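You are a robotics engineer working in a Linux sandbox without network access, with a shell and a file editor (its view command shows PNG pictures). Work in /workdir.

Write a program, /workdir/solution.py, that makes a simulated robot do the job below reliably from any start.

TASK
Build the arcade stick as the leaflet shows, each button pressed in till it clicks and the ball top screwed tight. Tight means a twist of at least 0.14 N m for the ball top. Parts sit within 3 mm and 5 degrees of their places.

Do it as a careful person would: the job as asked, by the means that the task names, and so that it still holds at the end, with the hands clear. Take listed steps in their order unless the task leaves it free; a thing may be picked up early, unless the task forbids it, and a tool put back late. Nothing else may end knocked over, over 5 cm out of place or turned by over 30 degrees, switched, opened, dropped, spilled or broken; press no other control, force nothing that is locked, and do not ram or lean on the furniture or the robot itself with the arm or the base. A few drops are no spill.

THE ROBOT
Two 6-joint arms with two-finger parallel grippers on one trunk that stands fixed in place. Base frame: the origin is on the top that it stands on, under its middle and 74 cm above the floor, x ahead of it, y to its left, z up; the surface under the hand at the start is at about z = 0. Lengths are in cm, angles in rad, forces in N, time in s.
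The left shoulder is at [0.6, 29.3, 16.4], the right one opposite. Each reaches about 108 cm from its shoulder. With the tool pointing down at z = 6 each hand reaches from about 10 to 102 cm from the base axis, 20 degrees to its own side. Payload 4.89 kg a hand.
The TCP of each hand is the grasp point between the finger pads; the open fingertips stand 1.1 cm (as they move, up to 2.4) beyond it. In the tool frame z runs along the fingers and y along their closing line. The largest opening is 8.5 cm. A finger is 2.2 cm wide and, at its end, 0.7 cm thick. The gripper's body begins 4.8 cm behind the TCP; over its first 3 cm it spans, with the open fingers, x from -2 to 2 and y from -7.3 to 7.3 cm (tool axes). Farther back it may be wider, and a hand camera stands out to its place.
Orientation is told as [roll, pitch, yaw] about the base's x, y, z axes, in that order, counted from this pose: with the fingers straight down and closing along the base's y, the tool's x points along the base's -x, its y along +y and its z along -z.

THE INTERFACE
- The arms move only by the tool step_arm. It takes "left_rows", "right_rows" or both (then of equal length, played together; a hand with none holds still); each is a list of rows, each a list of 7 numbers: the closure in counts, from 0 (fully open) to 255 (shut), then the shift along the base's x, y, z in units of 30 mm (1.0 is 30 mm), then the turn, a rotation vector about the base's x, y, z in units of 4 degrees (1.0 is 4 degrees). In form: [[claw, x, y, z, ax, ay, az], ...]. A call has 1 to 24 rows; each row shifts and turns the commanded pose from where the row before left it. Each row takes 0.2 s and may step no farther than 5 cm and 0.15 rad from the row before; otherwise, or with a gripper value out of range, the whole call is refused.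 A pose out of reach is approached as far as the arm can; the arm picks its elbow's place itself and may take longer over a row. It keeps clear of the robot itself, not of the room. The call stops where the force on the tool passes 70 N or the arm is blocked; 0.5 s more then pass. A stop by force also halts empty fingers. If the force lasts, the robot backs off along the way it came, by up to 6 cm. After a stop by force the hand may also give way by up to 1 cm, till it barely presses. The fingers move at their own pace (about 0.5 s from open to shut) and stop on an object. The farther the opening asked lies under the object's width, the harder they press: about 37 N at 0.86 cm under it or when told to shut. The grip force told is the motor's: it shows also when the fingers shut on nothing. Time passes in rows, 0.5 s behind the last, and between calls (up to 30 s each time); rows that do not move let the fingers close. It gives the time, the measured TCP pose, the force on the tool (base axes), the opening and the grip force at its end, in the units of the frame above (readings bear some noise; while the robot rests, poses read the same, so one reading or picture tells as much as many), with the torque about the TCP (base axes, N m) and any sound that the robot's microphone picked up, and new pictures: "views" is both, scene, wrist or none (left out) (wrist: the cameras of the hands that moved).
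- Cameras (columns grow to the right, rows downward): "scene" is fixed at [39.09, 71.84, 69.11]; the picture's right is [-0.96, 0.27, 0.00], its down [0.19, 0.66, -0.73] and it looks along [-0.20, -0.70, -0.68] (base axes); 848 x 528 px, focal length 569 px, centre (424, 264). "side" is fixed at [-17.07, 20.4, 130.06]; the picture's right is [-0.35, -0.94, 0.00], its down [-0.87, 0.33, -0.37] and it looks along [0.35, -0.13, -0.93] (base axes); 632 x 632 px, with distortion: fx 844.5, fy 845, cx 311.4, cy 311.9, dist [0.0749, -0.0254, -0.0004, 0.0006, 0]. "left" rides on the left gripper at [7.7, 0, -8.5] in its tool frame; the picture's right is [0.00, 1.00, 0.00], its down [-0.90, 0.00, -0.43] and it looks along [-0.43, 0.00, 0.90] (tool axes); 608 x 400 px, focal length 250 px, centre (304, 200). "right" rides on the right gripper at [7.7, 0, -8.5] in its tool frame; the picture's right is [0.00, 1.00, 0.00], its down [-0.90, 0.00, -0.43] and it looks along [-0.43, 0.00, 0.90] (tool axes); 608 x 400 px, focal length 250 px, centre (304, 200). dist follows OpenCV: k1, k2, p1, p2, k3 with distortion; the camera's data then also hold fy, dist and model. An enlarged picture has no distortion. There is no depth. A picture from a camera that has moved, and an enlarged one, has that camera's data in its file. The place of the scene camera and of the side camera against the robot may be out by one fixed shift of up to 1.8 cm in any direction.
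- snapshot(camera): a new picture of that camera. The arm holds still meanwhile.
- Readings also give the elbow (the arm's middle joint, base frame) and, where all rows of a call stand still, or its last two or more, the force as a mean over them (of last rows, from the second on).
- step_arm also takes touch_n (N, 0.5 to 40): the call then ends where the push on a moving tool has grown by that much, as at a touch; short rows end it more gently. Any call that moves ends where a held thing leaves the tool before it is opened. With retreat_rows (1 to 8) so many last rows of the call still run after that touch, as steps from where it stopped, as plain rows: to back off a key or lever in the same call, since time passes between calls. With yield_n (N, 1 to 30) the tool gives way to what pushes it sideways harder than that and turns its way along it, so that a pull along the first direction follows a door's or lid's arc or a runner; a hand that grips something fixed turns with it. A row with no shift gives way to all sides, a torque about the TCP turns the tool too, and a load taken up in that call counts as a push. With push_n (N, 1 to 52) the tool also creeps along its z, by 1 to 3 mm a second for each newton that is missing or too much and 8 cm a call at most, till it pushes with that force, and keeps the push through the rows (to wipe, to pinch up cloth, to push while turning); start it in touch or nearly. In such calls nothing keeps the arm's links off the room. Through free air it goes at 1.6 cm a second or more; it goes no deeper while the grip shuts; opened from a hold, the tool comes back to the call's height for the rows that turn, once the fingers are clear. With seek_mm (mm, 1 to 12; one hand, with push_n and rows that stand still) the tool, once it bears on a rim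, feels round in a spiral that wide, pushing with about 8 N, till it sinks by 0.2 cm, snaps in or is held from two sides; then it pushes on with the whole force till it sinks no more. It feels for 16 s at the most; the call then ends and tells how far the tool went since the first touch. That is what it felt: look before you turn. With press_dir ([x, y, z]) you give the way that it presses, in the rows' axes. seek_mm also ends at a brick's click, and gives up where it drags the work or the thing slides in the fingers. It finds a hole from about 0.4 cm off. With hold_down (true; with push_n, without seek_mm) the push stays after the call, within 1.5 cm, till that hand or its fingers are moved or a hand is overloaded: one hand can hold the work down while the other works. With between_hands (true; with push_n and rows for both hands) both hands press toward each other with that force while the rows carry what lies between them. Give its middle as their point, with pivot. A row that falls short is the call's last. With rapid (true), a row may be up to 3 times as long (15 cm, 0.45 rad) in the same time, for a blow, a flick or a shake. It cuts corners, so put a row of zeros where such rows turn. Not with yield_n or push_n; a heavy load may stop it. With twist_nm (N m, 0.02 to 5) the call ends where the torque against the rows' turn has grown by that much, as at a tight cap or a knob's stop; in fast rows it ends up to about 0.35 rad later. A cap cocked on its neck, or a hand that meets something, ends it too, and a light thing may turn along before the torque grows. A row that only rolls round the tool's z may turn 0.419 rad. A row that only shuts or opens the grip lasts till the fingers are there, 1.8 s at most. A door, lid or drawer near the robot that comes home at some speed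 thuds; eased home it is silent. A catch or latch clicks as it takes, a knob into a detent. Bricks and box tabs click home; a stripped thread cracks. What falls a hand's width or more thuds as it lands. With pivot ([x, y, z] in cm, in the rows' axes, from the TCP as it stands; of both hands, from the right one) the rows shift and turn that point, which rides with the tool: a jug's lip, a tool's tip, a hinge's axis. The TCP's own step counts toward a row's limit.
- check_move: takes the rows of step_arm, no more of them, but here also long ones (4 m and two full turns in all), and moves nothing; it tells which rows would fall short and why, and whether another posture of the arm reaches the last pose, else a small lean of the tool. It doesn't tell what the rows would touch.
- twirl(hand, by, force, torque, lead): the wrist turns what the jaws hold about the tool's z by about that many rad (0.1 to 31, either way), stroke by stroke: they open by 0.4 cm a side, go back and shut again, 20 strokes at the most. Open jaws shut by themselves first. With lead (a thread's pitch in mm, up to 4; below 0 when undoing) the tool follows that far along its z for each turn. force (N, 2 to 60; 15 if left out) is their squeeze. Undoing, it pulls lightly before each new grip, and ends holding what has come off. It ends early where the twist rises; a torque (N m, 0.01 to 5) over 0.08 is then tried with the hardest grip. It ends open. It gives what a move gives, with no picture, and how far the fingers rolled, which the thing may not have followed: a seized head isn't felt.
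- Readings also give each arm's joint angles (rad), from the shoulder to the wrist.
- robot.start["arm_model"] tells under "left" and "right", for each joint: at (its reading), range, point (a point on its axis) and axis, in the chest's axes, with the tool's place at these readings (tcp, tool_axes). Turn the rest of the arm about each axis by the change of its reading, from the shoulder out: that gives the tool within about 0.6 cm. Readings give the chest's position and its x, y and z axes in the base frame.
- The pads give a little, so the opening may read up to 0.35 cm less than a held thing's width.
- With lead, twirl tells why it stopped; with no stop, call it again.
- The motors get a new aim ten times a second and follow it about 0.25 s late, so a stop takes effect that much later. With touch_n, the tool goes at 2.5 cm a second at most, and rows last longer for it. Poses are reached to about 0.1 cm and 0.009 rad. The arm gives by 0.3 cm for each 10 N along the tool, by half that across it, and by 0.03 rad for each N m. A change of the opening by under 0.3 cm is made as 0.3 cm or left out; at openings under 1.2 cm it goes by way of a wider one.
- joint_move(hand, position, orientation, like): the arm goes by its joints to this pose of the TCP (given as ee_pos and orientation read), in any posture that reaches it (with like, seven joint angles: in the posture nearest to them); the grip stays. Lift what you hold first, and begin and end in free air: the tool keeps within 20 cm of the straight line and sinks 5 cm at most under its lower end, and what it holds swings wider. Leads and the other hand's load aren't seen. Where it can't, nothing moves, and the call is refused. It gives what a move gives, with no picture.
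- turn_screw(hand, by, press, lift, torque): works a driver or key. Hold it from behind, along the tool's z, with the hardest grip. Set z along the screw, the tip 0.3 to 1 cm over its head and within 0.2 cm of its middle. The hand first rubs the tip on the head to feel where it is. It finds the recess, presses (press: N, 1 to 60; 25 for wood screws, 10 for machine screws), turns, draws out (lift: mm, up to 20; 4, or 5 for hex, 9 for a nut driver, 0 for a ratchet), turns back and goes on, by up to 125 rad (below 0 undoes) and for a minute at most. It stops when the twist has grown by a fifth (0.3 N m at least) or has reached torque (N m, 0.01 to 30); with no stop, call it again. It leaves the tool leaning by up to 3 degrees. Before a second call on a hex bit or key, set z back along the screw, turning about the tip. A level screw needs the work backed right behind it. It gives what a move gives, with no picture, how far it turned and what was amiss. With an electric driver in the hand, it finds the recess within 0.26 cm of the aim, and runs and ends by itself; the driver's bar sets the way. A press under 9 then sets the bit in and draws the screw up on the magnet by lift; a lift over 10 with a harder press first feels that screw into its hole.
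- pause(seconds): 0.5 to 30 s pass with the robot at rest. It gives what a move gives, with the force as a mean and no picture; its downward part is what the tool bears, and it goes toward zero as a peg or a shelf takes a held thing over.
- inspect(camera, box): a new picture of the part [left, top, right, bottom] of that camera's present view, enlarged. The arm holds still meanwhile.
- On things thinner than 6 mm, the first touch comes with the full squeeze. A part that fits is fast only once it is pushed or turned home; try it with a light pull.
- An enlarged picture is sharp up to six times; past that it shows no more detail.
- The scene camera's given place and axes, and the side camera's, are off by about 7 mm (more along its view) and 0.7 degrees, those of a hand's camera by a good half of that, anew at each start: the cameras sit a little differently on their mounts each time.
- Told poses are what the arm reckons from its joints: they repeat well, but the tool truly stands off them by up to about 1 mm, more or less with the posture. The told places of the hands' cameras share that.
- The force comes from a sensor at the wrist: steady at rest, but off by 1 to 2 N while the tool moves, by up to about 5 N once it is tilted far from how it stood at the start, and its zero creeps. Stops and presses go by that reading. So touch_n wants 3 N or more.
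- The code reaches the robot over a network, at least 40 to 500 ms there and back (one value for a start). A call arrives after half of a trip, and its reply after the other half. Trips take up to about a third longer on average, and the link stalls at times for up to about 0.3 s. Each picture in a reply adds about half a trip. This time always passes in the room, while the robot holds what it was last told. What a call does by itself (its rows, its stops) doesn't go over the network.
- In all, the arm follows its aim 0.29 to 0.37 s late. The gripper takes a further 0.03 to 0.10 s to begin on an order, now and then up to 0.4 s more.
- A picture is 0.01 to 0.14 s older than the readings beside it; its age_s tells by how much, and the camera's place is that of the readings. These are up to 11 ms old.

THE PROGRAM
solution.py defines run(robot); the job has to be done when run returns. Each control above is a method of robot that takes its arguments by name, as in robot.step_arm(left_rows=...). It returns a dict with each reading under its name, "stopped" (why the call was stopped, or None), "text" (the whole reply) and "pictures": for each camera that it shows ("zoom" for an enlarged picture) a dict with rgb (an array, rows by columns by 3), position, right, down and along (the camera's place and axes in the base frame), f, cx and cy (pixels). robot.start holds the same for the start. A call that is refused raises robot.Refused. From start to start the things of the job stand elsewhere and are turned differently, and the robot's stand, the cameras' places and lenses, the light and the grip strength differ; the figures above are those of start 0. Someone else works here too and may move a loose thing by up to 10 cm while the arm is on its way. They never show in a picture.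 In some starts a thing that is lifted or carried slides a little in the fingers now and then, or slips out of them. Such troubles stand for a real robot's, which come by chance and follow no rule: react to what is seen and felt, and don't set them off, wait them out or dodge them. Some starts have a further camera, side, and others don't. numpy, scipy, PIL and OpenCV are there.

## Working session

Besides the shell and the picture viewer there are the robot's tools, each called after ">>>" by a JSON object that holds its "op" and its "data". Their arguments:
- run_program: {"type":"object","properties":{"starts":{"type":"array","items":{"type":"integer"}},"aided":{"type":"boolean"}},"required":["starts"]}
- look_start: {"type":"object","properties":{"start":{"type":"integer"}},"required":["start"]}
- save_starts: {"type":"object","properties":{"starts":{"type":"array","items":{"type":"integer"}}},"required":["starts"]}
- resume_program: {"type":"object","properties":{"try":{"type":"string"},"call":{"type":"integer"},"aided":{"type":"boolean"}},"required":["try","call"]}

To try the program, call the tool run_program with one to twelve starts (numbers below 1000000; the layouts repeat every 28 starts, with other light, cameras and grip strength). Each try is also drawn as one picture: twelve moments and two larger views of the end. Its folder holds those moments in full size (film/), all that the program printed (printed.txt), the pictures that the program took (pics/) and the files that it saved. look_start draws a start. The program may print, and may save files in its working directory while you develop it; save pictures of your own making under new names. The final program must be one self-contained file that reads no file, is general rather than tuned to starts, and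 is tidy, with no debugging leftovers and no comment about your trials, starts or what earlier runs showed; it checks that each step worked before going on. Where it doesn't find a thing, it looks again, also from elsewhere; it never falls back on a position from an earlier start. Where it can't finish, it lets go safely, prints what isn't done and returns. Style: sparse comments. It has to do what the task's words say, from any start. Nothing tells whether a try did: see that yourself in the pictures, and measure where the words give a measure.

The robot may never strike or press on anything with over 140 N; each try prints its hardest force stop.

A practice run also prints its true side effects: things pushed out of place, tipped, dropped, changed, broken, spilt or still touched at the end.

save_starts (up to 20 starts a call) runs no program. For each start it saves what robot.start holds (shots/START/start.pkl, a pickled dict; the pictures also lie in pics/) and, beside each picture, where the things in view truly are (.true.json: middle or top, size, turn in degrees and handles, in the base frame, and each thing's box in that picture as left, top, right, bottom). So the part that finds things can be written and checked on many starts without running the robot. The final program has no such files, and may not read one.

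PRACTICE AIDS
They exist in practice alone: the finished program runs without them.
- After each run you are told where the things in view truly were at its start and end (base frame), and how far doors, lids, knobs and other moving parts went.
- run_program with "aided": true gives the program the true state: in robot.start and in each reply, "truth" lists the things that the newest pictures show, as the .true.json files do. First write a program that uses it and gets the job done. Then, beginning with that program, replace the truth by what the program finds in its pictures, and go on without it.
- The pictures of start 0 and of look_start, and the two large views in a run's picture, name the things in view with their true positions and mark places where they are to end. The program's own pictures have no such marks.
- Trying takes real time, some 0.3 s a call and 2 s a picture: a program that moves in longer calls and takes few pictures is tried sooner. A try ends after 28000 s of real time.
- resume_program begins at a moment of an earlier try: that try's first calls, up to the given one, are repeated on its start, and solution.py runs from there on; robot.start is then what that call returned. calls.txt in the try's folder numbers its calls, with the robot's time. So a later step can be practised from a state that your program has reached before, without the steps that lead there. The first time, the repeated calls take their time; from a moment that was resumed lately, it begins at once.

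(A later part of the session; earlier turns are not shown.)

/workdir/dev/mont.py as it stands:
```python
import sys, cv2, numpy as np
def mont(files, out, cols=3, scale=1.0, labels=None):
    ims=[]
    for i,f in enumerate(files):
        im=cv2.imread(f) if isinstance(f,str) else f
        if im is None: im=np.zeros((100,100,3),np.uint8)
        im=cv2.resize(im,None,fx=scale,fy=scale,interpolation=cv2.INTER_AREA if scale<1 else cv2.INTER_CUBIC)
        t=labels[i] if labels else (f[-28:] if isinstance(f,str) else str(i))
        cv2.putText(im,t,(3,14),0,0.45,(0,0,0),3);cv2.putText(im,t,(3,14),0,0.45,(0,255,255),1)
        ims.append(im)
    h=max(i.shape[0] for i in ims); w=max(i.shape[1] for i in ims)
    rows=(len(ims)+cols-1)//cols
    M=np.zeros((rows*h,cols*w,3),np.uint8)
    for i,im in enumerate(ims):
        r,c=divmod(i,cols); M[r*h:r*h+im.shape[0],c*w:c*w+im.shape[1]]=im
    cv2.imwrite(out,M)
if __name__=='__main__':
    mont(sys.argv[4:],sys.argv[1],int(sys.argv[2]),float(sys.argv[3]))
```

```bash
cd /workdir && cat dev/v2.py
```

```text
def fit_case(view, pose, filled, slack, search=0.0):
    points, tangents = panel_edges(filled, 0.15)
    seated = [(b.shape, standing(b.place, SEAT_Z - PANEL_Z)) for b in BUTTONS if b in filled]

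    def model(case):
        eye = case.into(view.eye)
        edges = [(points, tangents)] + [part_edges(shape, place, eye, 0.5) for shape, place in seated]
        local, along = joined(edges)
        seen = local[:, 2] > -0.1
        for shape, place in seated:
            seen &= ~behind(shape, place.into(local), place.into(eye), -0.01)
        return case.out(local[seen]), along[seen] @ case.axes.T

    return fit_edges(view, model, pose, slack, search)


def adjust_mount(shots, mount, case):
    """The camera's mount error and the case's pose that agree best with all shots, and the error left."""
    def misfit(values):
        guess = Pose(at(values[6:8], PANEL_Z), yawed(values[8]))
        errors = [values[:3] * 0.05, values[3:6] * 5]
        for view, fit in shots:
            local, pixels, normals, weight = fit.matches
            view.remount(values[:6])
            offsets = ((view.project(guess.out(local)) - pixels) * normals).sum(1)
            errors.append(offsets * weight / view.scale(guess.origin))
        return np.concatenate(errors)

    best = least_squares(misfit, np.r_[mount, case.origin[:2], case.yaw], loss="soft_l1", f_scale=0.03, x_scale="jac")
    return best.x[:6], Pose(at(best.x[6:8], PANEL_Z), yawed(best.x[8])), np.sqrt(np.mean(best.fun ** 2))


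class Chart:
    """A picture redrawn as a level plane seen from above; rows run along x, columns along y."""

    def __init__(self, view, z, density):
        corners = view.on_plane(np.array([[0, 0], [1, 0], [0, 1], [1, 1]]) * view.rgb.shape[1::-1], z)
        low = np.maximum(corners[:, :2].min(0), BENCH[0])
        high = np.maximum(np.minimum(corners[:, :2].max(0), BENCH[1]), low + 5)
        x, y = np.meshgrid(*(np.arange(a, b, 1 / density) for a, b in zip(low, high)), indexing="ij")
        self.points = np.dstack([x, y, np.full_like(x, z)])
        self.density = density
        finer = view.scale(view.on_plane(np.array(view.rgb.shape[1::-1]) / 2, z)) / density
        self.rgb = sample(cv2.GaussianBlur(view.rgb, (0, 0), max(0.3, 0.35 * finer)), view.project(self.points))
        seen = view.sees(self.points.reshape(-1, 3)).reshape(x.shape)
        self.seen = cv2.erode(seen.astype(np.uint8), np.ones((3, 3), np.uint8)) > 0

    def field(self, spread):
        return cv2.GaussianBlur(edge_field(self.rgb, 0.8, 0.012)[0] * self.seen[..., None], (0, 0), spread)

    def match(self, field, points, tangents):
        """How well an outline about each point of the chart lies on the edges."""
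        cells = np.round(points[:, :2] * self.density).astype(int)
        half = np.abs(cells).max()
        stencil = np.zeros((2 * half + 1, 2 * half + 1, 2), np.float32)
        np.add.at(stencil, tuple((cells + half).T), doubled(tangents[:, :2] * [1, -1]) / len(points))
        return sum(cv2.filter2D(field[..., k], -1, stencil[..., k], borderType=cv2.BORDER_CONSTANT) for k in (0, 1))

    def mean(self, image, radius):
        half = int(np.ceil(radius * self.density))
        disc = (np.hypot(*np.mgrid[-half:half + 1, -half:half + 1]) <= radius * self.density).astype(np.float32)
        return cv2.filter2D(image.astype(np.float32), -1, disc / disc.sum())

    def peaks(self, score, least, count):
        score, found = np.where(self.seen, score, -1.0), []
        while len(found) < count and score.max() > least:
            point = self.points[np.unravel_index(score.argmax(), score.shape)]
            found.append((float(score.max()), point))
            score[np.linalg.norm(self.points - point, axis=2) < 2.2] = -1
        return found


def search_case(view, filled):
    chart = Chart(view, PANEL_Z, 4)
    field = chart.field(0.9)
    points, tangents = panel_edges((), 0.25)
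    guesses = []
    for angle in np.radians(np.arange(0, 360, 4)):
        axes = yawed(angle)
        score = chart.match(field, points @ axes.T, tangents @ axes.T)
        guesses.append((score.max(), Pose(chart.points[np.unravel_index(score.argmax(), score.shape)], axes)))
    guesses.sort(key=lambda guess: -guess[0])
    fits = [fit_case(view, pose, filled, [0.5, 0.5, 0.4, 0.005, 0.005, 0.04], 0.4) for _, pose in guesses[:4]]
    return max(fits, key=lambda fit: fit.quality * min(fit.count, 300))


def colour_share(rgb, part):
    """How clearly each pixel has the part's colour, from 0 to 1."""
    hue, saturation, value = np.moveaxis(cv2.cvtColor(rgb.astype(np.float32) / 255, cv2.COLOR_RGB2HSV), -1, 0)
    if part.hue is None:
        return 1.0 * ((saturation < 0.24) | (value < 0.2))
    near = np.abs((hue - part.hue + 180) % 360 - 180) < (11 if part.hue < 200 else 20)
    return near * (value > 0.08) * np.clip((saturation - (0.2 if part.hue > 100 else 0.3)) / 0.2, 0, 1)


def over_case(view, case, points):
    """Which points lie on the panel as the camera sees them."""
    local = case.into(view.on_plane(view.project(points), PANEL_Z))
    return (np.abs(local[..., :2]) < CASE_HALF).all(-1)


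def spot(view, part, case, z=TRAY_Z, count=4):
    """Likely places of a part's middle, with their scores, the best first."""
    shape, radius = part.shape, part.shape.width / 2
    chart = Chart(view, z + (1.2 if shape is WASHER else 0.7 * shape.height), 8)
    chart.seen &= over_case(view, case, chart.points) == (z >= PANEL_Z)
    colour = colour_share(chart.rgb, part) * chart.seen
    if shape is WASHER:
        field = chart.field(0.8)
        outer, inner = (chart.match(field, *circle((0, 0, 0), r, 0.1)) for r in (radius, 0.7))
        return chart.peaks((0.7 * outer + 0.3 * inner) * chart.mean(colour, radius), 0.15, count)
    if part.hue is None:
        light = (chart.rgb.max(2) if shape is SLEEVE else chart.rgb.min(2)).astype(np.uint8)
        ratio = (light + 8.0) / (cv2.medianBlur(light, 41 if shape is SLEEVE else 61) + 8.0)
        colour = colour * np.clip((0.85 - ratio) / 0.35 if shape is SLEEVE else (ratio - 1.05) / 0.3, 0, 1)
    core, near, far = (chart.mean(colour, r) for r in (0.8 * radius, radius + 1, radius + 2))
    around = (far * (radius + 2) ** 2 - near * (radius + 1) ** 2) / (2 * radius + 3)
    return chart.peaks(core - 2 * around + 0.2 * near, 0.2, count)


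def has_colour(view, part, pose):
    shape = part.shape
    inside = [circle(z * UP, 0.3 * shape.width, 0.2) for z in (0.5 * shape.height, 0.85 * shape.height)]
    pixels = view.project(pose.out(joined(inside)[0]))
    return colour_share(sample(view.rgb, pixels[None]), part).mean() > 0.35


def least_quality(part):
    """The share of a part's edges that must show; those of a white one wash out in bright light."""
    return 0.35 if part.shape is SMALL and part.hue is None else 0.48


def resting_poses(shape, floor, fallen):
    """Poses in which a part may stand, or also lie, on a floor."""
    poses = [standing((0, 0), floor + lift) for lift in ((0.0, 1.2) if shape is WASHER else (0.0,))]
    if fallen and shape.drums and shape is not WASHER:
        for heading in np.arange(0, np.pi if shape is SLEEVE else 2 * np.pi, np.pi / 8):
            axes = leaning(heading, np.pi / 2 - 0.09 * (shape is not SLEEVE))
            poses.append(Pose((floor + shape.drums[0][0]) * UP, axes))
    return poses
```

```bash
cd /workdir && cat dev/c1.py
```

```text
# ---------------------------------------------------------------- the hands

class Setback(Exception):
    """A step did not work out."""


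class Hand:
    def __init__(self, robot, side):
        self.robot, self.side = robot, side
        self.sign = 1 if side == "left" else -1
        self.base = np.array(robot.start["arm_model"][side]["point"][0][:2], float)
        self.mount, self.calibrated = np.zeros(6), False
        self.claw, self.heard = 0, ""
        self.load = None    # the part between the fingers
        self.held = None    # its pose in the tool's frame
        self.note(robot.start)
        self.resync()
        first = View(robot.start["pictures"][side], self.mount, None, self.opening)
        self.lens, self.f, self.size = self.tool.relative(first.told), first.f, np.array(first.rgb.shape[1::-1])

    def note(self, reply):
        self.position = np.array(reply[self.side + "_ee_pos"], float)
        self.measured_lean = Rotation.from_euler("xyz", reply[self.side + "_orientation"]).as_matrix()
        self.opening = float(reply[self.side + "_width"])
        self.twist = float(reply[self.side + "_torque"][2])
        self.heard += " ".join(text for text in reply["text"].splitlines() if text.startswith("heard"))
        return reply["stopped"]

    def resync(self):
        self.aim, self.lean = self.position, self.measured_lean

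    @property
    def tool(self):
        return Pose(self.position, self.measured_lean @ TOOL_DOWN)

    @property
    def carried(self):
        return self.tool.times(self.held)

    def angles(self, pose):
        """Roll, pitch and yaw, the yaw counted so that the wrist stays within its range."""
        roll, pitch, yaw = Rotation.from_matrix(pose.axes).as_euler("xyz")
        x, y = pose.origin[:2] - self.base
        middle = np.arctan2(y, x) + self.sign * np.arcsin(min(1.0, 13.4 / np.hypot(x, y)))
        return np.array([roll, pitch, middle + wrapped(yaw - middle)])

    def rows(self, start, end, stride, swing=0.14):
        first, last, shift = self.angles(start), self.angles(end), end.origin - start.origin
        count = int(max(np.linalg.norm(shift) / stride, np.abs(last - first).sum() / swing)) + 1
        leans = Rotation.from_euler("xyz", np.linspace(first, last, count + 1))
        spins = (leans[1:] * leans[:-1].inv()).as_rotvec() / np.radians(4)
        return [[self.claw] + (shift / count / 3).tolist() + spin.tolist() for spin in spins]

    def reaches(self, targets, lean):
        """Whether the arm can go to these points in turn."""
        poses = [Pose(self.aim, self.lean)] + [Pose(target, lean) for target in targets]
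        rows = [row for leg in zip(poses, poses[1:]) for row in self.rows(*leg, 100, 1.5)]
        return "fall short" not in self.robot.check_move(**{self.side + "_rows": rows})["text"]

    def play(self, rows, **options):
        """Plays rows; tells why they stopped, or None."""
        for first in range(0, len(rows), 24):
            stopped = self.note(self.robot.step_arm(**{self.side + "_rows": rows[first:first + 24]}, **options))
            if self.load and self.opening < self.load.shape.width - 0.7:
                part, self.load = self.load, None
                self.resync()
                raise Setback("the %s slipped out of the fingers" % part.name)
            if stopped:
                return stopped
        return None

    def stay(self, count=1, **options):
        return self.play([[self.claw, 0, 0, 0, 0, 0, 0]] * count, **options)

    def move(self, target, lean=None, stride=4.0, **options):
        """Goes straight to a pose; tells whether it got there."""
        target, lean = np.asarray(target, float), self.lean if lean is None else lean
        stopped = self.play(self.rows(Pose(self.aim, self.lean), Pose(target, lean), stride), **options)
        miss = self.position - target
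        askew = Rotation.from_matrix(self.measured_lean @ lean.T).magnitude()
        self.aim = self.position if stopped or np.linalg.norm(miss) > 0.25 else target + 0.6 * miss
        self.lean = self.measured_lean if askew > 0.015 else lean
        return not stopped and np.linalg.norm(miss) < 0.6 and askew < 0.05

    def go(self, target, lean=None):
        if not (self.move(target, lean) or self.move(target, lean, 2.0)):
            raise Setback("the %s arm was held up on its way" % self.side)

    def lower(self, target, force=5.0, stride=0.5):
        """Goes slowly, up to a touch; tells whether it got there."""
        return self.move(target, stride=stride, touch_n=force)

    def rise(self, z):
        if self.aim[2] < z - 0.1:
            self.move(at(self.aim, z), stride=2.0)

    def set_opening(self, opening):
        self.claw = int(round(np.clip((8.5 - opening) * 30.2, 0, 255)))

    def grip(self, opening):
        self.set_opening(opening)
        self.stay()

    def release(self):
        self.load = None
        self.grip(self.opening + 0.8)

    def bring(self, foot, lean=None):
        """Where the TCP goes to bring the foot of the held part to a point."""
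        return foot - (self.tool.axes if lean is None else lean @ TOOL_DOWN) @ self.held.origin

    def look(self, points=None, margin=1.0):
        """A new picture: all of the view, or enlarged to show the points with a margin around them."""
        if points is None:
            picture = self.robot.snapshot(camera=self.side)["pictures"][self.side]
        else:
            camera = self.tool.times(self.lens).times(Pose(self.mount[:3], turn(self.mount[3:])))
            local = camera.into(np.reshape(points, (-1, 3)))
            depth = np.maximum(local[:, 2:], 3.0)
            low, high = (self.size / 2 + self.f * (local[:, :2] + m) / depth for m in (-margin, margin))
            low, high = low.min(0), high.max(0)
            span = self.size * np.clip(((high - low) / self.size).max(), 1 / 6, 0.95)
            corner = np.clip((low + high - span) / 2, 0, self.size - span)
            box = np.round([*corner, *(corner + span)]).astype(int).tolist()
            picture = self.robot.inspect(camera=self.side, box=box)["pictures"]["zoom"]
        view = View(picture, self.mount, self.tool, self.opening)
        view.covers = [(self.load.shape, self.carried)] if self.load else []
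        return view

    def look_at(self, shape, pose, margin):
        return self.look(pose.out([0 * UP, shape.height * UP]), shape.width / 2 + margin)

    def view_from(self, point, z, yaw=0.0):
        """Brings the camera over a point as far as the arm can, with the hand at that height."""
        lean = yawed(yaw)
        target = at(point, z) + lean @ [7.7 - 0.2 * (z + 8.5 - point[2]), 0, 0]
        target[0] = np.clip(target[0], 17.0, 37.0)
        away = target[:2] - self.base
        target[:2] = self.base + unit(away) * np.clip(np.linalg.norm(away), 25, 82)
        self.rise(min(z, 15))
        self.move(target, lean)

    def park(self):
        self.rise(20)
        self.go([30, np.clip(self.aim[1], -20, 20), max(self.aim[2], 32)], np.eye(3))
        self.go([24, 25 * self.sign, 55])
        self.go([11, 25 * self.sign, 62])

    def unpark(self):
        if self.aim[2] > 45:
            self.go([24, 22 * self.sign, 55])
            self.go([30, 15 * self.sign, 36])


# ---------------------------------------------------------------- the job

class Builder:
    def __init__(self, robot):
        self.robot = robot
        self.hands = [Hand(robot, "right"), Hand(robot, "left")]
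        self.hand = None
        self.case = None
        self.done = []
        self.places = {}    # where the loose parts were last seen
        self.homes = {}     # where they were first seen

    def other(self, hand):
        return self.hands[hand is self.hands[0]]

    def use(self, hand):
        if hand is not self.hand:
            self.other(hand).park()
            self.hand = hand
            hand.unpark()
        if not hand.calibrated:
            self.calibrate()

    def seat(self, part, z=None):
        return standing(self.case.out(at(part.place, 0)), part.seat if z is None else z)

    # ---- the case

    def find_case(self):
        hand = self.hand
        first = self.case.origin if self.case else np.array([25.0, 0.0, PANEL_Z])
        for shift, yaw in ((0, 0.0), (-14, 0.5), (14, -0.5), (0, 1.2), (0, -1.2)):
            hand.view_from(first + [0, shift, 0], 26, yaw)
            view = hand.look()
            fit = search_case(view, self.done)
            if fit.quality > 0.42 and fit.count > 150:
                self.case = Pose(view.on_plane(view.project(fit.pose.origin), PANEL_Z), yawed(fit.pose.yaw))
                return view, fit
        raise Setback("the case was not found")

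    def calibrate(self):
        """Works out how the camera really sits on the hand, from the panel seen from several sides."""
        hand = self.hand
        hand.set_opening(8.5)
        for _ in range(3):
            hand.mount = np.zeros(6)
            shots = [self.find_case()]
            for shift, z, yaw in ((5, 19, 0.0), (0, 14, -1.4), (-4, 13, 0.0), (0, 14, 1.4)):
                hand.mount, self.case, error = adjust_mount(shots, hand.mount, self.case)
                hand.view_from(self.case.out([1.0, 0.5, 0]) + [0, shift, 0], z, yaw)
                view = hand.look(self.case.out([[9, 3, 0], [9, -3, 0], [0, 6.5, 0], [0, -4, 0], [-8, 0, 0]]))
                fit = fit_case(view, self.case, self.done, [1, 1, 1, 0.02, 0.02, 0.03], 1.3)
                if fit.quality < 0.45:
                    break
                shots.append((view, fit))
            else:
                hand.mount, self.case, error = adjust_mount(shots[1:], hand.mount, self.case)
                if error < 0.04:
                    hand.calibrated = True
                    return
        raise Setback("the %s camera could not be calibrated" % hand.side)

    def follow_case(self, view):
        """Updates the case's pose from a close picture; tells whether it was found near its last place."""
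        for search in (0.0, 1.0):
            fit = fit_case(view, self.case, self.done, [0.5, 0.5, 0.02, 0, 0, 0.01 + 0.04 * search], search)
            if fit.quality > 0.55 and fit.count > 60:
                self.case = Pose(at(fit.pose.origin, PANEL_Z), fit.pose.axes)
                return True
        return False

    def floor(self, point):
        return PANEL_Z if (np.abs(self.case.into(point)[:2]) < CASE_HALF).all() else TRAY_Z

    def room(self, points, part):
        """How far the points keep from the case, the other parts and the leaflet."""
        gaps = [np.maximum((np.abs(self.case.into(points)[:, :2]) - CASE_HALF).max(1), points[:, 2] - PANEL_Z),
                LEAFLET_X + 0.7 * points[:, 2] - points[:, 0]]
        posts = [(self.case.out(at(SHAFT, 0)), 0.65, SHAFT_TOP)]
        for other, pose in [*self.places.items(), *((done, self.seat(done)) for done in self.done)]:
            if other is not part:
                middle, shape = pose.out(other.shape.height / 2 * UP), other.shape
                posts.append((middle, shape.width / 2 + np.sin(pose.tilt), middle[2] + shape.height / 2))
        for middle, radius, top in posts:
            gaps.append(np.maximum(np.linalg.norm(points[:, :2] - middle[:2], axis=1) - radius, points[:, 2] - top))
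        return float(np.min(gaps))

    def choose(self, part, options, opening, wanted):
        """Of the options (cost, TCP, lean), a cheap one with the wanted room that the arm reaches."""
        points = hand_points(opening)
        rated = [(cost - min(wanted, self.room(Pose(tcp, lean @ TOOL_DOWN).out(points), part)), tcp, lean)
                 for cost, tcp, lean in options]
        for cost, tcp, lean in sorted(rated, key=lambda option: option[0])[:40]:
            if cost < 2.5 and self.hand.reaches([at(tcp, 15), tcp], lean):
                return tcp, lean
        return None

    # ---- finding and taking a part

    def identify(self, view, part, middle, floor, fallen):
        """The pose of the part, if that is what the picture shows there."""
        shape = part.shape
        fits = []
        for pose in resting_poses(shape, floor, fallen):
            centre = pose.out(0.6 * shape.height * UP)
            pose = Pose(pose.origin + view.on_plane(view.project(middle), centre[2]) - centre, pose.axes)
            tip = 0.15 * (pose.tilt > 0)
            fits.append(fit_part(view, shape, pose, [1, 1, 0.3, tip, tip, tip], 1.2))
        fit = max(fits, key=lambda f: f.quality)
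        if fit.quality < least_quality(part) or not has_colour(view, part, fit.pose):
            return None
        if part.hue == 2:
            rival = BALL if shape is LARGE else LARGE
            guess = standing(fit.pose.out(0.5 * shape.height * UP), floor)
            if fit_part(view, rival, guess, [1, 1, 0.3, 0, 0, 0], 1.2).quality > fit.quality - 0.1 * (shape is BALL):
                return None
        return fit.pose

    def scan(self, parts, floors=(TRAY_Z,), fallen=False):
        """Looks for the parts from where the hand is, and notes those that a closer picture bears out."""
        view, zooms, found = self.hand.look(), [], []
        spread = 4.0 * (len(parts) > 1)
        for part in parts:
            spots = [(score, middle, floor) for floor in floors for score, middle in spot(view, part, self.case, floor)]
            for _, middle, floor in sorted(spots, key=lambda entry: -entry[0])[:2 if spread else 5]:
                if not any(np.linalg.norm(middle - centre) <= spread for centre, _ in zooms):
                    zooms.append((middle, self.hand.look(middle, 3.0 + spread)))
                zoom = min(zooms, key=lambda entry: np.linalg.norm(middle - entry[0]))[1]
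                pose = self.identify(zoom, part, middle, floor, fallen)
                if pose:
                    self.places[part] = pose
                    self.homes.setdefault(part, pose)
                    found.append(part)
                    break
        return found

    def survey(self):
        for shift in (-22, 24):
            self.hand.view_from(np.array([26.0, self.case.origin[1] + shift, 2.0]), 22)
            self.scan([part for part in PARTS if part not in self.places])

    def locate(self, part):
        hand = self.hand
        last = self.places.pop(part, None)
        if last:
            hand.view_from(last.origin, 16)
            if self.scan([part]):
                if np.linalg.norm(self.places[part].origin - last.origin) > 1:
                    self.scan([other for other in PARTS if other not in self.done])
                return self.places[part]
        hand.set_opening(8.5)
        self.find_case()
        middle = self.case.origin[1]
        points = [np.array([x, middle + y, 2.0]) for x, y in ((26, 0), (26, 22), (26, -22), (14, 12), (14, -12))]
        points.sort(key=lambda point: np.linalg.norm(point - last.origin) if last else 0)
        for point, z, yaw in [(p, 20, 0.0) for p in points] + [(p, 24, 1.2 * hand.sign) for p in points[:3]]:
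            hand.view_from(point, z, yaw)
            if self.scan([part], (TRAY_Z, PANEL_Z), fallen=True):
                return self.places[part]
        raise Setback("the %s was not found" % part.name)

    def grips(self, part, pose):
        """Ways to take the part, as (cost, TCP, lean)."""
        shape, tilt = part.shape, pose.tilt
        if tilt < 0.15:
            ways = [(0.15 * abs(yaw) + 2 * pitch, yaw, pitch)
                    for yaw in np.arange(-1.6, 2.7, 0.2) * -self.hand.sign for pitch in (0.0, 0.2, 0.35)]
        else:
            heading = np.arctan2(pose.axes[1, 2], pose.axes[0, 2])
            pitches = (0.0, -0.15) if shape is SLEEVE else (0.0, -0.15, -0.3, -0.45)
            ways = [(0.3 * abs(tilt + pitch), heading + np.pi, pitch) for pitch in pitches]
            ways += [(0.5 * pitch, heading, pitch) for pitch in (0.0, 0.3, 0.6, 0.9, 1.15) if tilt - pitch < 0.47]
        pinch = pose.out((shape.pinch + 0.4 * np.sin(tilt) * (tilt < 1.9) - 0.8 * (tilt >= 1.9)) * UP)
        floor = min(self.floor(pinch), pose.origin[2]) if self.floor(pinch) < PANEL_Z else PANEL_Z
        options = []
        for cost, yaw, pitch in ways:
            lean = leaning(yaw, pitch)
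            tips = pinch - shape.bite * lean[:, 2]
            tips[2] = max(tips[2], floor + 0.06 + 1.1 * abs(np.sin(pitch)))
            options.append((cost, tips + tip_reach(shape.width) * lean[:, 2], lean))
        return options

    def take(self, part):
        shape = part.shape
        opening = shape.width + 0.9
        pose = self.locate(part)
        for hand in (self.hand, self.other(self.hand)):
            if 20 < np.linalg.norm(pose.origin[:2] - hand.base) < 92:
                self.use(hand)
                choice = self.choose(part, self.grips(part, pose), opening, 0.6)
                if choice:
                    break
        else:
            raise Setback("the %s is out of reach" % part.name)
        tcp, lean = choice
        hand.set_opening(opening)
        hand.rise(15)
        hand.go(at(tcp, 15), lean)
        hand.go(at(tcp, max(tcp[2] + 3.5, 8.8)))
        tip = 0.1 * (pose.tilt > 0)
        fit = fit_part(hand.look_at(shape, pose, 0.9), shape, pose, [0.5, 0.5, 0.3, tip, tip, tip], 0.8)
        if fit.quality < least_quality(part):
            raise Setback("the %s is not where it was" % part.name)
        pose = self.places[part] = fit.pose
        tcp = min(self.grips(part, pose), key=lambda option: np.abs(option[2] - lean).sum())[1]
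        hand.go(at(tcp, hand.aim[2] - 0.6))
        if not hand.lower(tcp) and hand.position[2] > tcp[2] + 0.2:
            raise Setback("the fingers met something beside the %s" % part.name)
        hand.grip(shape.width - 1.1)
        if abs(hand.opening - shape.width) > 0.5:
            hand.grip(opening)
            raise Setback("the grip missed the %s" % part.name)
        hand.load, hand.held = part, hand.tool.relative(pose)
        hand.held.origin[1] = 0.0
        hand.rise(hand.aim[2] + CARRY_Z - pose.origin[2])

    # ---- fitting a part

    def check_hold(self):
        """Measures how the part sits between the fingers."""
        hand, part = self.hand, self.hand.load
        view = hand.look_at(part.shape, hand.carried, 0.7)
        slack = [0.4, 0.1, 0.4, 0.02, 0.1, 0.0]
        fits = [fit_part(view, part.shape, hand.carried, slack, search, hand.tool.axes) for search in (0.0, 0.9)]
        fit = max(fits, key=lambda f: f.quality)
        if fit.quality > least_quality(part):
            hand.held = hand.tool.relative(fit.pose)

    def placings(self, part):
        """Ways to hold the part upright in or on its place, as (cost, TCP, lean)."""
        hand, axis = self.hand, self.hand.held.axes[:, 2]
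        pitch = np.arctan2(axis[0], -axis[2])
        pitch *= abs(pitch) > 0.045
        if part in BUTTONS:
            depths = {4.4: 0.0, 4.6: 0.3, 4.8: 0.6}
        else:
            depths = {5.6: 0.0, 6.4: 0.3, 7.2: 0.6, 7.9: 0.9} if part.shape is not BALL else {7.6: 0.0}
        options = []
        for yaw in np.arange(-2.1, 4.1, 0.35) * -hand.sign:
            lean = leaning(yaw, pitch)
            options += [(cost + 0.1 * abs(yaw), hand.bring(self.seat(part, z).origin, lean), lean)
                        for z, cost in depths.items()]
        return options

    def line_up(self, part):
        """Brings the held part just over its place; gives the height that its foot is to go down to."""
        hand = self.hand
        mouth = PANEL_Z if part in BUTTONS else SHAFT_TOP
        for _ in range(4):
            choice = self.choose(part, self.placings(part), part.shape.width + 0.8, 0.05)
            if choice is None:
                raise Setback("the place of the %s is out of reach" % part.name)
            tcp, lean = choice
            depth = Pose(tcp, lean @ TOOL_DOWN).out(hand.held.origin)[2]
            aside = self.seat(part, CARRY_Z).origin + at(1.5 * unit(lean[:2, 0]), 0)
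            hand.rise(max(hand.bring(aside)[2], hand.bring(aside, lean)[2]))
            hand.go(hand.bring(aside, lean), lean)
            if part in BUTTONS and not hand.lower(hand.bring(at(aside, 7.7))):
                hand.rise(hand.aim[2] + 2)
            self.check_hold()
            if not self.follow_case(hand.look(self.seat(part, PANEL_Z).origin, 4.2)):
                self.find_case()
            elif hand.carried.tilt < 0.06:
                hand.go(hand.bring(self.seat(part, max(mouth + 0.6, 6.6)).origin))
                hand.go(hand.bring(self.seat(part, mouth + 0.35).origin))
                return depth
        raise Setback("the %s could not be lined up" % part.name)

    def slide_on(self, part):
        """Lowers the held part into or onto its place."""
        hand = self.hand
        for attempt in range(5):
            depth = self.line_up(part)
            enough = 8.5 if part.shape is BALL else max(depth + 0.15, 4.7 if part in BUTTONS else 7.0)
            hand.lower(hand.bring(self.seat(part, depth).origin), 5.0 if part.shape is BALL else 8.0, 0.15)
            if hand.carried.origin[2] > enough and attempt > 0:
                hand.stay(2, push_n=8, seek_mm=3, press_dir=[0, 0, -1])
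                hand.resync()
            if hand.carried.origin[2] <= enough:
                return
        raise Setback("the %s would not go into place" % part.name)

    def press(self, part):
        hand = self.hand
        home = self.seat(part).out((part.shape.height + tip_reach(0)) * UP)
        if Pose(hand.aim, hand.lean).tilt > 0.05:
            hand.rise(15)
            choice = self.choose(part, [(abs(yaw), home, yawed(yaw)) for yaw in np.arange(-2, 2.1, 0.5)], 0, 0)
            hand.go(at(home, 15), choice[1] if choice else np.eye(3))
        hand.rise(home[2] + 2.2)
        hand.grip(0)
        hand.go(home + 2.0 * UP)
        for force in (20, 30, 40):
            hand.lower(home - 1.5 * UP, force, 0.2)
            if "snap" in hand.heard:
                return
        raise Setback("the %s did not click" % part.name)

    def screw(self, part):
        hand = self.hand
        hand.load = None
        for _ in range(5):
            stopped = hand.note(self.robot.twirl(hand=hand.side, by=31, force=15, torque=0.3, lead=1.0))
            hand.resync()
            hand.set_opening(hand.opening)
            if stopped:
                return
        raise Setback("the %s did not come tight" % part.name)

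    def confirm(self, part):
        """Checks in a picture that the part sits in its place."""
        hand, seat = self.hand, self.seat(part)
        hand.rise(15)
        view = hand.look_at(part.shape, seat, 1.2)
        fit = fit_part(view, part.shape, seat, [0.3, 0.3, 0.1, 0, 0, 0], 0.4, floor=PANEL_Z)
        return fit

    def fit(self, part):
        self.take(part)
        hand = self.hand
        hand.heard = ""
        self.slide_on(part)
        if part.shape is BALL:
            self.screw(part)
        else:
            hand.release()
        if part in BUTTONS:
            self.press(part)
        self.confirm(part)
        self.done.append(part)
        del self.places[part]

    def build(self):
        self.use(self.hands[0])
        self.survey()
        for part in PARTS:
            for attempt in range(4):
                try:
                    self.fit(part)
                    break
                except Setback as setback:
                    print(setback)
                    if self.hand.load:
                        return
            else:
                return


def run(robot):
    Builder(robot).build()
```

```bash
cd /workdir && cat dev/dbg.py dev/mk.sh dev/off.py dev/sum.sh; ls dev runs; ls runs/017_start32 runs/017_start40
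```

```text
# ---- practice only
import functools, time as _time, pickle as _pickle
np.set_printoptions(precision=2, suppress=True, linewidth=200)
_log = open("log.txt", "w")
_state = {"depth": 0, "pic": 0, "truth": {}, "t": 0, "call": 0}
def _say(*a):
    _log.write("%3d %4.0f " % (_state["call"], _state["t"]) + " " * _state["depth"] + " ".join(str(x) for x in a) + "\n"); _log.flush()
def _fmt(x):
    if isinstance(x, Pose): return "P(%s ax%s yaw%.1f)" % (x.origin, x.axes[:, 2].round(3).tolist(), np.degrees(x.yaw))
    if isinstance(x, Fit): return "%s q%.2f n%d" % (_fmt(x.pose), x.quality, x.count)
    if isinstance(x, Part): return x.name
    if isinstance(x, Shape): return "w%.1f" % x.width
    if isinstance(x, View): return "v%d" % getattr(x, "n", -1)
    if isinstance(x, Hand): return x.side
    if isinstance(x, (tuple, list)): return "(" + ", ".join(_fmt(y) for y in x) + ")"
    if isinstance(x, float): return "%.2f" % x
    return str(x)
class _Robot:
    def __init__(s, r): s._r = r; s.start = r.start; s.Refused = r.Refused
    def __getattr__(s, k):
        f = getattr(s._r, k)
        def call(**kw):
            o = f(**kw); _state["call"] += 1; _state["t"] = o.get("t", _state["t"])
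            for t in o.get("truth", []) or []: _state["truth"][t["name"]] = t
            if k in ("inspect", "snapshot"): return o
            if k == "check_move":
                if "fall short" in o["text"]: _say("check", o["text"][30:110])
                return o
            extra = [l[:260] for l in o["text"].split("\n") if not l.startswith(("left_", "right_", "chest", "t:", "left joints", "right joints", "head pan"))]
            extra = [l.split(";")[0].replace("the force on the tool changed by as much as was asked", "touch") if l.startswith("stopped in") else l for l in extra]
            side = kw.get("hand") or ("left" if "left_rows" in kw else "right")
            opts = {a: b for a, b in kw.items() if not a.endswith("_rows")}
            if (extra or opts) and side + "_ee_pos" in o: _say(k, opts, o[side + "_ee_pos"], "F", o[side + "_force"], "w", o[side + "_width"], "g", o[side + "_gripper_force"], extra)
            elif extra: _say(k, extra)
            return o
        return call
def _wrap(cls, name, after=None):
    f = getattr(cls, name)
    @functools.wraps(f)
    def g(s, *a, **k):
        _say(">", name, *[_fmt(x) for x in a if isinstance(x, (Part, Hand))]); _state["depth"] += 1
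        try: r = f(s, *a, **k)
        except Setback as e:
            _say("SETBACK", e); raise
        finally: _state["depth"] -= 1
        if r is not None or after: _say("<", name, _fmt(r), after(s, *a) if after else "")
        return r
    setattr(cls, name, g)
def _tr(s, p=None, *a):
    t = _state["truth"].get(p.name if isinstance(p, Part) else "arcade stick case")
    return "TRUE %s tilt %s z%s yaw %s" % (t["centre"], t["tilt"], t["foot_top_z"], t["yaw"]) if t else ""
for _n, _f in list(vars(Builder).items()):
    if callable(_f) and _n not in ("__init__", "other", "use", "identify", "follow_case", "seat", "floor", "room", "grips", "placings", "choose", "scan"):
        _wrap(Builder, _n, {"calibrate": lambda s: "%s %s %s" % (s.hand.mount * [1, 1, 1, 100, 100, 100], _fmt(s.case), _tr(s)), "locate": _tr, "take": lambda s, p: _fmt(s.hand.held), "check_hold": lambda s: _fmt(s.hand.held) + _tr(s, s.hand.load), "fit": _tr}.get(_n))
_look = Hand.look
def _look2(s, *a, **k):
    v = _look(s, *a, **k); _state["pic"] += 1; v.n = _state["pic"]; v.drawn = 0
    cv2.imwrite("v%03d.png" % v.n, v.rgb[..., ::-1])
    _pickle.dump(dict(f=v.f, centre=v.centre, told=(v.told.origin, v.told.axes), mount=s.mount, tool=(v.tool.origin, v.tool.axes), opening=v.opening, truth=dict(_state["truth"]), call=_state["call"], extra=_state.get("extra")), open("v%03d.pkl" % v.n, "wb"))
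    return v
Hand.look = _look2
_fit_edges = fit_edges
def fit_edges(view, model, pose, slack, search=0.0, *a, **k):
    r = _fit_edges(view, model, pose, slack, search, *a, **k)
    _say("fit", _fmt(view), _fmt(r), "d", r.pose.origin - pose.origin)
    return r
_run = run
def run(robot):
    _run(_Robot(robot))
cd /workdir; cat dev/v1.py dev/v2.py dev/c1.py > dev/clean.py
if [ "$1" = clean ]; then cp dev/clean.py solution.py; else cat dev/clean.py dev/dbg.py $1 > solution.py; fi
python3 -m py_compile solution.py; date
import re,glob,pickle,collections,json,sys
exec(open('/workdir/dev/v1.py').read()); exec(open('/workdir/dev/v2.py').read())
sys.path.insert(0,'/workdir/dev'); from mont import mont
np.set_printoptions(precision=2,suppress=True,linewidth=170)
PN={p.name:p for p in PARTS}
def load(d,n):
    p=pickle.load(open('%s/v%03d.pkl'%(d,n),'rb')); A=p['told'][1]
    pic=dict(rgb=cv2.imread('%s/v%03d.png'%(d,n))[...,::-1].copy(),f=p['f'],cx=p['centre'][0]+.5,cy=p['centre'][1]+.5,position=p['told'][0],right=A[:,0],down=A[:,1],along=A[:,2])
    v=View(pic,p['mount'],Pose(*p['tool']),p['opening']); v.truth=p['truth']; v.n=n; v.extra=p.get('extra')
    return v
def vec(s): return np.array(s.replace(',',' ').split(),float)
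def draw(view,edges=None,fit=None,sc=1.0,im=None,col=(0,0,255)):
    if im is None:
        im=cv2.resize(view.rgb[...,::-1],None,fx=sc,fy=sc,interpolation=cv2.INTER_CUBIC)
    if edges is not None:
        for u in view.outline(*edges,False)[1]: cv2.circle(im,tuple(np.round((u+.5)*sc-.5).astype(int).tolist()),1,col,-1)
    if fit is not None and fit.matches is not None:
        for u,w in zip(view.project(fit.pose.out(fit.matches[0])),fit.matches[3]): cv2.circle(im,tuple(np.round((u+.5)*sc-.5).astype(int).tolist()),1,(0,255,0) if w>0.4 else (255,0,255),-1)
    return im
def holds(pattern):
    for d in sorted(glob.glob(pattern)):
        L=open(d+'/log.txt').read().split('\n'); part=None
        for i,l in enumerate(L):
            if '> fit ' in l: part=PN[l.split('> fit ')[1]]
            if '< check_hold' in l:
                m=re.search(r'fit v(\d+) P\(\[(.*?)\] .* d \[(.*)\]',L[i-1])
                yield d,part,int(m.group(1)),vec(m.group(2))-vec(m.group(3))
for d in "$@"; do echo "== $d"; grep -E "SETBACK|heard: [^s]|left the|slid |slip|stopped: [^t]" $d/log.txt | awk '{k=$0; sub(/^ *[0-9]+ +[0-9]+ +/,"",k); if(k!=p) print; p=k}' | sed 's/  */ /g' | cut -c1-${W:-200} | head -${N:-8}; done
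dev:
ba0.pkl
ba0.py
ba1.py
ba2.pkl
ba2.py
base.py
c1.py
cal0.pkl
clean.py
dbg.py
leaf.py
mk.sh
mont.py
off.py
ov.py
rect.py
shape.py
sum.sh
t1.py
t_det.py
tools.py
v1.py
v2.py
x1.py

runs:
003_start0
004_start0
005_start0
006_start0
007_start0
007_start3
007_start9
008_start0
009_start0
010_start0
011_start0
012_start0
013_start0
014_start0
015_start1
015_start10
015_start15
015_start2
015_start20
015_start25
015_start3
015_start9
016_start2
016_start9
017_start32
017_start33
017_start34
017_start35
017_start36
017_start39
017_start40
017_start41
017_start42
017_start44
runs/017_start32:
calls.txt
film
film.png
log.txt
pics
printed.txt
solution.py
v001.pkl
v001.png
v002.pkl
v002.png
v003.pkl
v003.png
v004.pkl
v004.png
v005.pkl
v005.png
v006.pkl
v006.png
v007.pkl
v007.png
v008.pkl
v008.png
v009.pkl
v009.png

runs/017_start40:
calls.txt
film
film.png
log.txt
pics
printed.txt
solution.py
v001.pkl
v001.png
v002.pkl
v002.png
v003.pkl
v003.png
v004.pkl
v004.png
v005.pkl
v005.png
v006.pkl
v006.png
v007.pkl
v007.png
v008.pkl
v008.png
v009.pkl
v009.png
v010.pkl
v010.png
v011.pkl
v011.png
v012.pkl
v012.png
v013.pkl
v013.png
v014.pkl
v014.png
v015.pkl
v015.png
v016.pkl
v016.png
v017.pkl
v017.png
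v018.pkl
v018.png
v019.pkl
v019.png
v020.pkl
v020.png
v021.pkl
v021.png
v022.pkl
v022.png
v023.pkl
v023.png
v024.pkl
v024.png
v025.pkl
v025.png
v026.pkl
v026.png
v027.pkl
v027.png
v028.pkl
v028.png
v029.pkl
v029.png
v030.pkl
v030.png
v031.pkl
v031.png
v032.pkl
v032.png
v033.pkl
v033.png
v034.pkl
v034.png
v035.pkl
v035.png
v036.pkl
v036.png
v037.pkl
v037.png
v038.pkl
v038.png
v039.pkl
v039.png
v040.pkl
v040.png
v041.pkl
v041.png
v042.pkl
v042.png
v043.pkl
v043.png
v044.pkl
v044.png
v045.pkl
v045.png
v046.pkl
v046.png
v047.pkl
v047.png
v048.pkl
v048.png
v049.pkl
v049.png
v050.pkl
v050.png
v051.pkl
v051.png
v052.pkl
v052.png
v053.pkl
v053.png
v054.pkl
v054.png
v055.pkl
v055.png
v056.pkl
v056.png
v057.pkl
v057.png
v058.pkl
v058.png
v059.pkl
v059.png
v060.pkl
v060.png
v061.pkl
v061.png
v062.pkl
v062.png
v063.pkl
v063.png
v064.pkl
v064.png
v065.pkl
v065.png
v066.pkl
v066.png
v067.pkl
v067.png
v068.pkl
v068.png
v069.pkl
v069.png
v070.pkl
v070.png
v071.pkl
v071.png
v072.pkl
v072.png
v073.pkl
v073.png
v074.pkl
v074.png
v075.pkl
v075.png
v076.pkl
v076.png
v077.pkl
v077.png
v078.pkl
v078.png
v079.pkl
v079.png
v080.pkl
v080.png
v081.pkl
v081.png
v082.pkl
v082.png
v083.pkl
v083.png
v084.pkl
v084.png
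v085.pkl
v085.png
v086.pkl
v086.png
v087.pkl
v087.png
v088.pkl
v088.png
v089.pkl
v089.png
v090.pkl
v090.png
v091.pkl
v091.png
v092.pkl
v092.png
v093.pkl
v093.png
v094.pkl
v094.png
v095.pkl
v095.png
v096.pkl
v096.png
v097.pkl
v097.png
v098.pkl
v098.png
v099.pkl
v099.png
v100.pkl
v100.png
v101.pkl
v101.png
v102.pkl
v102.png
v103.pkl
v103.png
v104.pkl
v104.png
v105.pkl
v105.png
v106.pkl
v106.png
v107.pkl
v107.png
v108.pkl
v108.png
v109.pkl
v109.png
v110.pkl
v110.png
v111.pkl
v111.png
v112.pkl
v112.png
v113.pkl
v113.png
```

```bash
cd /workdir && cut -c1-220 runs/017_start32/log.txt; python3 dev/mont.py view/m.png 3 0.8 runs/017_start32/v00[1-9].png; echo ======; grep -n "> fit ball top" runs/017_start40/log.txt; awk '/> fit ball top/{f=1} f' runs/017_start40/log.txt | grep -v "  fit v" | cut -c1-330 | head -70
```

```text
  0    0 > build
  3    5  > calibrate
  3    5   > find_case
  5    7    fit v1 P([26.46  8.75  4.98] ax[0.002, -0.002, 1.0] yaw-86.1) q0.97 n845 d [ 0.01 -0.   -0.22]
  5    7    fit v1 P([26.46  8.75  4.98] ax[0.002, -0.002, 1.0] yaw-86.1) q0.97 n845 d [ 0.01 -0.   -0.22]
  5    7    fit v1 P([26.46  8.75  4.98] ax[0.002, -0.002, 1.0] yaw-86.2) q0.97 n845 d [-0.24 -0.   -0.22]
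  5    7    fit v1 P([26.32  8.7   5.12] ax[0.0, -0.001, 1.0] yaw-85.2) q0.64 n845 d [ 0.37  0.2  -0.08]
  5    7   < find_case (v1, P([26.46  8.75  4.98] ax[0.002, -0.002, 1.0] yaw-86.2) q0.97 n845) 
  7    9   fit v2 P([26.69  8.46  5.31] ax[-0.004, 0.004, 1.0] yaw-86.2) q0.97 n629 d [-0.13 -0.03  0.11]
  9   12   fit v3 P([30.48  8.34  5.14] ax[-0.001, 0.003, 1.0] yaw-85.3) q0.07 n573 d [ 0.92  0.47 -0.06]
  9   12   > find_case
 12   16    fit v4 P([26.4   8.69  4.92] ax[0.001, -0.001, 1.0] yaw-86.1) q0.95 n845 d [ 0.06 -0.   -0.28]
 12   16    fit v4 P([26.4   8.69  4.92] ax[0.001, -0.001, 1.0] yaw-86.1) q0.95 n845 d [ 0.06 -0.   -0.28]
 12   16    fit v4 P([26.4   8.69  4.92] ax[0.001, -0.001, 1.0] yaw-86.1) q0.95 n845 d [-0.19 -0.25 -0.28]
 12   16    fit v4 P([26.4   8.69  4.92] ax[0.001, -0.001, 1.0] yaw-86.1) q0.95 n845 d [ 0.31  0.25 -0.28]
 12   16   < find_case (v4, P([26.4   8.69  4.92] ax[0.001, -0.001, 1.0] yaw-86.1) q0.95 n845) 
 14   18   fit v5 P([26.61  8.48  5.33] ax[-0.001, 0.003, 1.0] yaw-86.1) q0.97 n627 d [-0.04  0.    0.13]
 16   22   fit v6 P([26.95  9.28  5.38] ax[0.005, -0.011, 1.0] yaw-86.0) q0.10 n676 d [1.12 0.11 0.18]
 16   22   > find_case
 19   26    fit v7 P([26.42  8.69  4.92] ax[0.001, -0.001, 1.0] yaw-86.1) q0.97 n845 d [-0.06 -0.06 -0.28]
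 19   26    fit v7 P([26.42  8.69  4.92] ax[0.001, -0.001, 1.0] yaw-86.1) q0.97 n845 d [ 0.19 -0.06 -0.28]
 19   26    fit v7 P([26.42  8.69  4.92] ax[0.002, -0.001, 1.0] yaw-86.1) q0.97 n845 d [-0.31 -0.06 -0.28]
 19   26    fit v7 P([26.41  8.69  4.93] ax[0.001, -0.001, 1.0] yaw-86.0) q0.97 n845 d [ 0.43  0.19 -0.27]
 19   26   < find_case (v7, P([26.42  8.69  4.92] ax[0.002, -0.001, 1.0] yaw-86.1) q0.97 n845) 
 21   28   fit v8 P([26.75  8.55  5.24] ax[-0.007, 0.001, 1.0] yaw-86.1) q0.97 n632 d [-0.12  0.01  0.04]
 23   31   fit v9 P([26.37 32.85  5.23] ax[-0.0, 0.0, 1.0] yaw-85.7) q0.00 n207 d [-0.03 -0.02  0.03]
 23   31   SETBACK the right camera could not be calibrated
 23   31  SETBACK the right camera could not be calibrated
======
306:296  443  > fit ball top
317:307  460  > fit ball top
296  443  > fit ball top
296  443   > take ball top
296  443    > locate ball top
299  446    < locate P([25.77 26.69  0.5 ] ax[0.0, 0.0, 1.0] yaw0.0) TRUE [25.7, 26.8, 2.3] tilt 0 z[0.7, 4.0] yaw -86.0
305  456    step_arm {'touch_n': 5.0} [25.81, 26.69, 3.49] F [0.1, -0.3, 0.4] w 4.28 g 0.1 []
307  460    step_arm {} [25.81, 26.71, 12.74] F [0.0, -0.2, -0.4] w 2.35 g 0.0 ['stopped in row 5 (right hand): the held thing left the tool']
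307  460    SETBACK the ball top slipped out of the fingers
307  460   SETBACK the ball top slipped out of the fingers
307  460  > fit ball top
307  460   > take ball top
307  460    > locate ball top
312  463     > find_case
314  467     < find_case (v96, P([23.11  4.06  5.17] ax[0.0, 0.0, 1.0] yaw158.9) q0.66 n801) 
322  476    < locate P([12.6  18.38  0.12] ax[0.0, 0.0, 1.0] yaw-0.0) TRUE [12.6, 18.5, 1.7] tilt 149 z[-0.9, 4.3] yaw -48.0
323  476    check ow 2 (row 2: the arm would meet the other arm; short by 8.0 cm and 0.0 rad; no c
324  476    check ow 2 (row 2: the arm would meet the other arm; short by 8.0 cm and 0.0 rad; no c
325  476    check ow 2 (row 2: the arm would meet the other arm; short by 6.1 cm and 0.0 rad; no c
331  490    step_arm {'touch_n': 5.0} [12.62, 18.49, 2.94] F [0.1, -0.3, 0.4] w 4.4 g 0.1 []
333  494   < take None P([0.01 0.   2.97] ax[0.002, 0.005, -1.0] yaw-65.4)
333  494   > slide_on ball top
333  494    > line_up ball top
335  498     > check_hold
336  498     < check_hold None P([-0.   -0.07  2.88] ax[0.001, 0.001, -1.0] yaw-65.4)TRUE [32.1, 1.8, 11.5] tilt 148 z[8.9, 14.2] yaw -162.0
339  502    < line_up 7.60 
340  504    step_arm {'touch_n': 5.0} [30.68, 1.89, 11.56] F [-0.1, -0.5, 0.7] w 3.44 g 23.8 ['stopped in row 4 (right hand): touch']
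340  504    > line_up ball top
343  507     > check_hold
344  507     < check_hold None P([-0.02 -0.05  2.86] ax[-0.002, 0.002, -1.0] yaw-65.4)TRUE [32.1, 1.9, 11.3] tilt 148 z[8.7, 14.0] yaw -162.0
347  510    < line_up 7.60 
348  512    step_arm {'touch_n': 5.0} [30.6, 1.9, 11.55] F [0.4, -0.1, 1.2] w 3.44 g 23.4 ['stopped in row 4 (right hand): touch']
349  530    step_arm {'push_n': 8, 'seek_mm': 3, 'press_dir': [0, 0, -1]} [30.71, 2.18, 11.54] F [-2.0, 1.7, 7.6] w 3.44 g 23.4 ['the right tool went since the first touch: [0.1, 0.26, -0.02]']
349  530    > line_up ball top
352  533     > check_hold
353  533     < check_hold None P([-0.01 -0.07  2.86] ax[0.0, 0.0, -1.0] yaw-65.4)TRUE [32.1, 1.9, 11.3] tilt 148 z[8.7, 14.0] yaw -162.0
356  536    < line_up 7.60 
357  538    step_arm {'touch_n': 5.0} [30.63, 1.91, 11.55] F [0.0, 0.1, 1.0] w 3.44 g 23.7 ['stopped in row 4 (right hand): touch']
358  556    step_arm {'push_n': 8, 'seek_mm': 3, 'press_dir': [0, 0, -1]} [30.65, 1.61, 11.54] F [2.2, 0.0, 6.4] w 3.44 g 23.1 ['the right tool went since the first touch: [0.01, -0.31, 0.01]']
358  556    > line_up ball top
361  559     > check_hold
362  559     < check_hold None P([-0.04 -0.1   2.85] ax[-0.003, -0.001, -1.0] yaw-65.4)TRUE [32.1, 1.9, 11.4] tilt 148 z[8.7, 14.0] yaw -162.0
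365  563    < line_up 7.60 
366  564    step_arm {'touch_n': 5.0} [30.65, 1.86, 11.54] F [-0.3, -0.3, 1.3] w 3.44 g 23.0 ['stopped in row 4 (right hand): touch']
367  582    step_arm {'push_n': 8, 'seek_mm': 3, 'press_dir': [0, 0, -1]} [30.88, 1.75, 11.55] F [0.3, 2.1, 7.5] w 3.44 g 23.6 ['the right tool went since the first touch: [0.25, -0.12, 0.0]']
367  582    > line_up ball top
370  585     > check_hold
371  585     < check_hold None P([-0.   -0.06  2.86] ax[0.001, 0.001, -1.0] yaw-65.4)TRUE [32.1, 1.9, 11.4] tilt 148 z[8.7, 14.0] yaw -162.0
374  589    < line_up 7.60 
375  590    step_arm {'touch_n': 5.0} [30.62, 1.93, 11.54] F [0.1, 0.1, 1.0] w 3.44 g 23.7 ['stopped in row 4 (right hand): touch']
376  608    step_arm {'push_n': 8, 'seek_mm': 3, 'press_dir': [0, 0, -1]} [30.64, 1.65, 11.54] F [2.0, 1.2, 6.5] w 3.44 g 23.8 ['the right tool went since the first touch: [0.02, -0.28, 0.0]']
376  608    SETBACK the ball top would not go into place
376  608   SETBACK the ball top would not go into place
```

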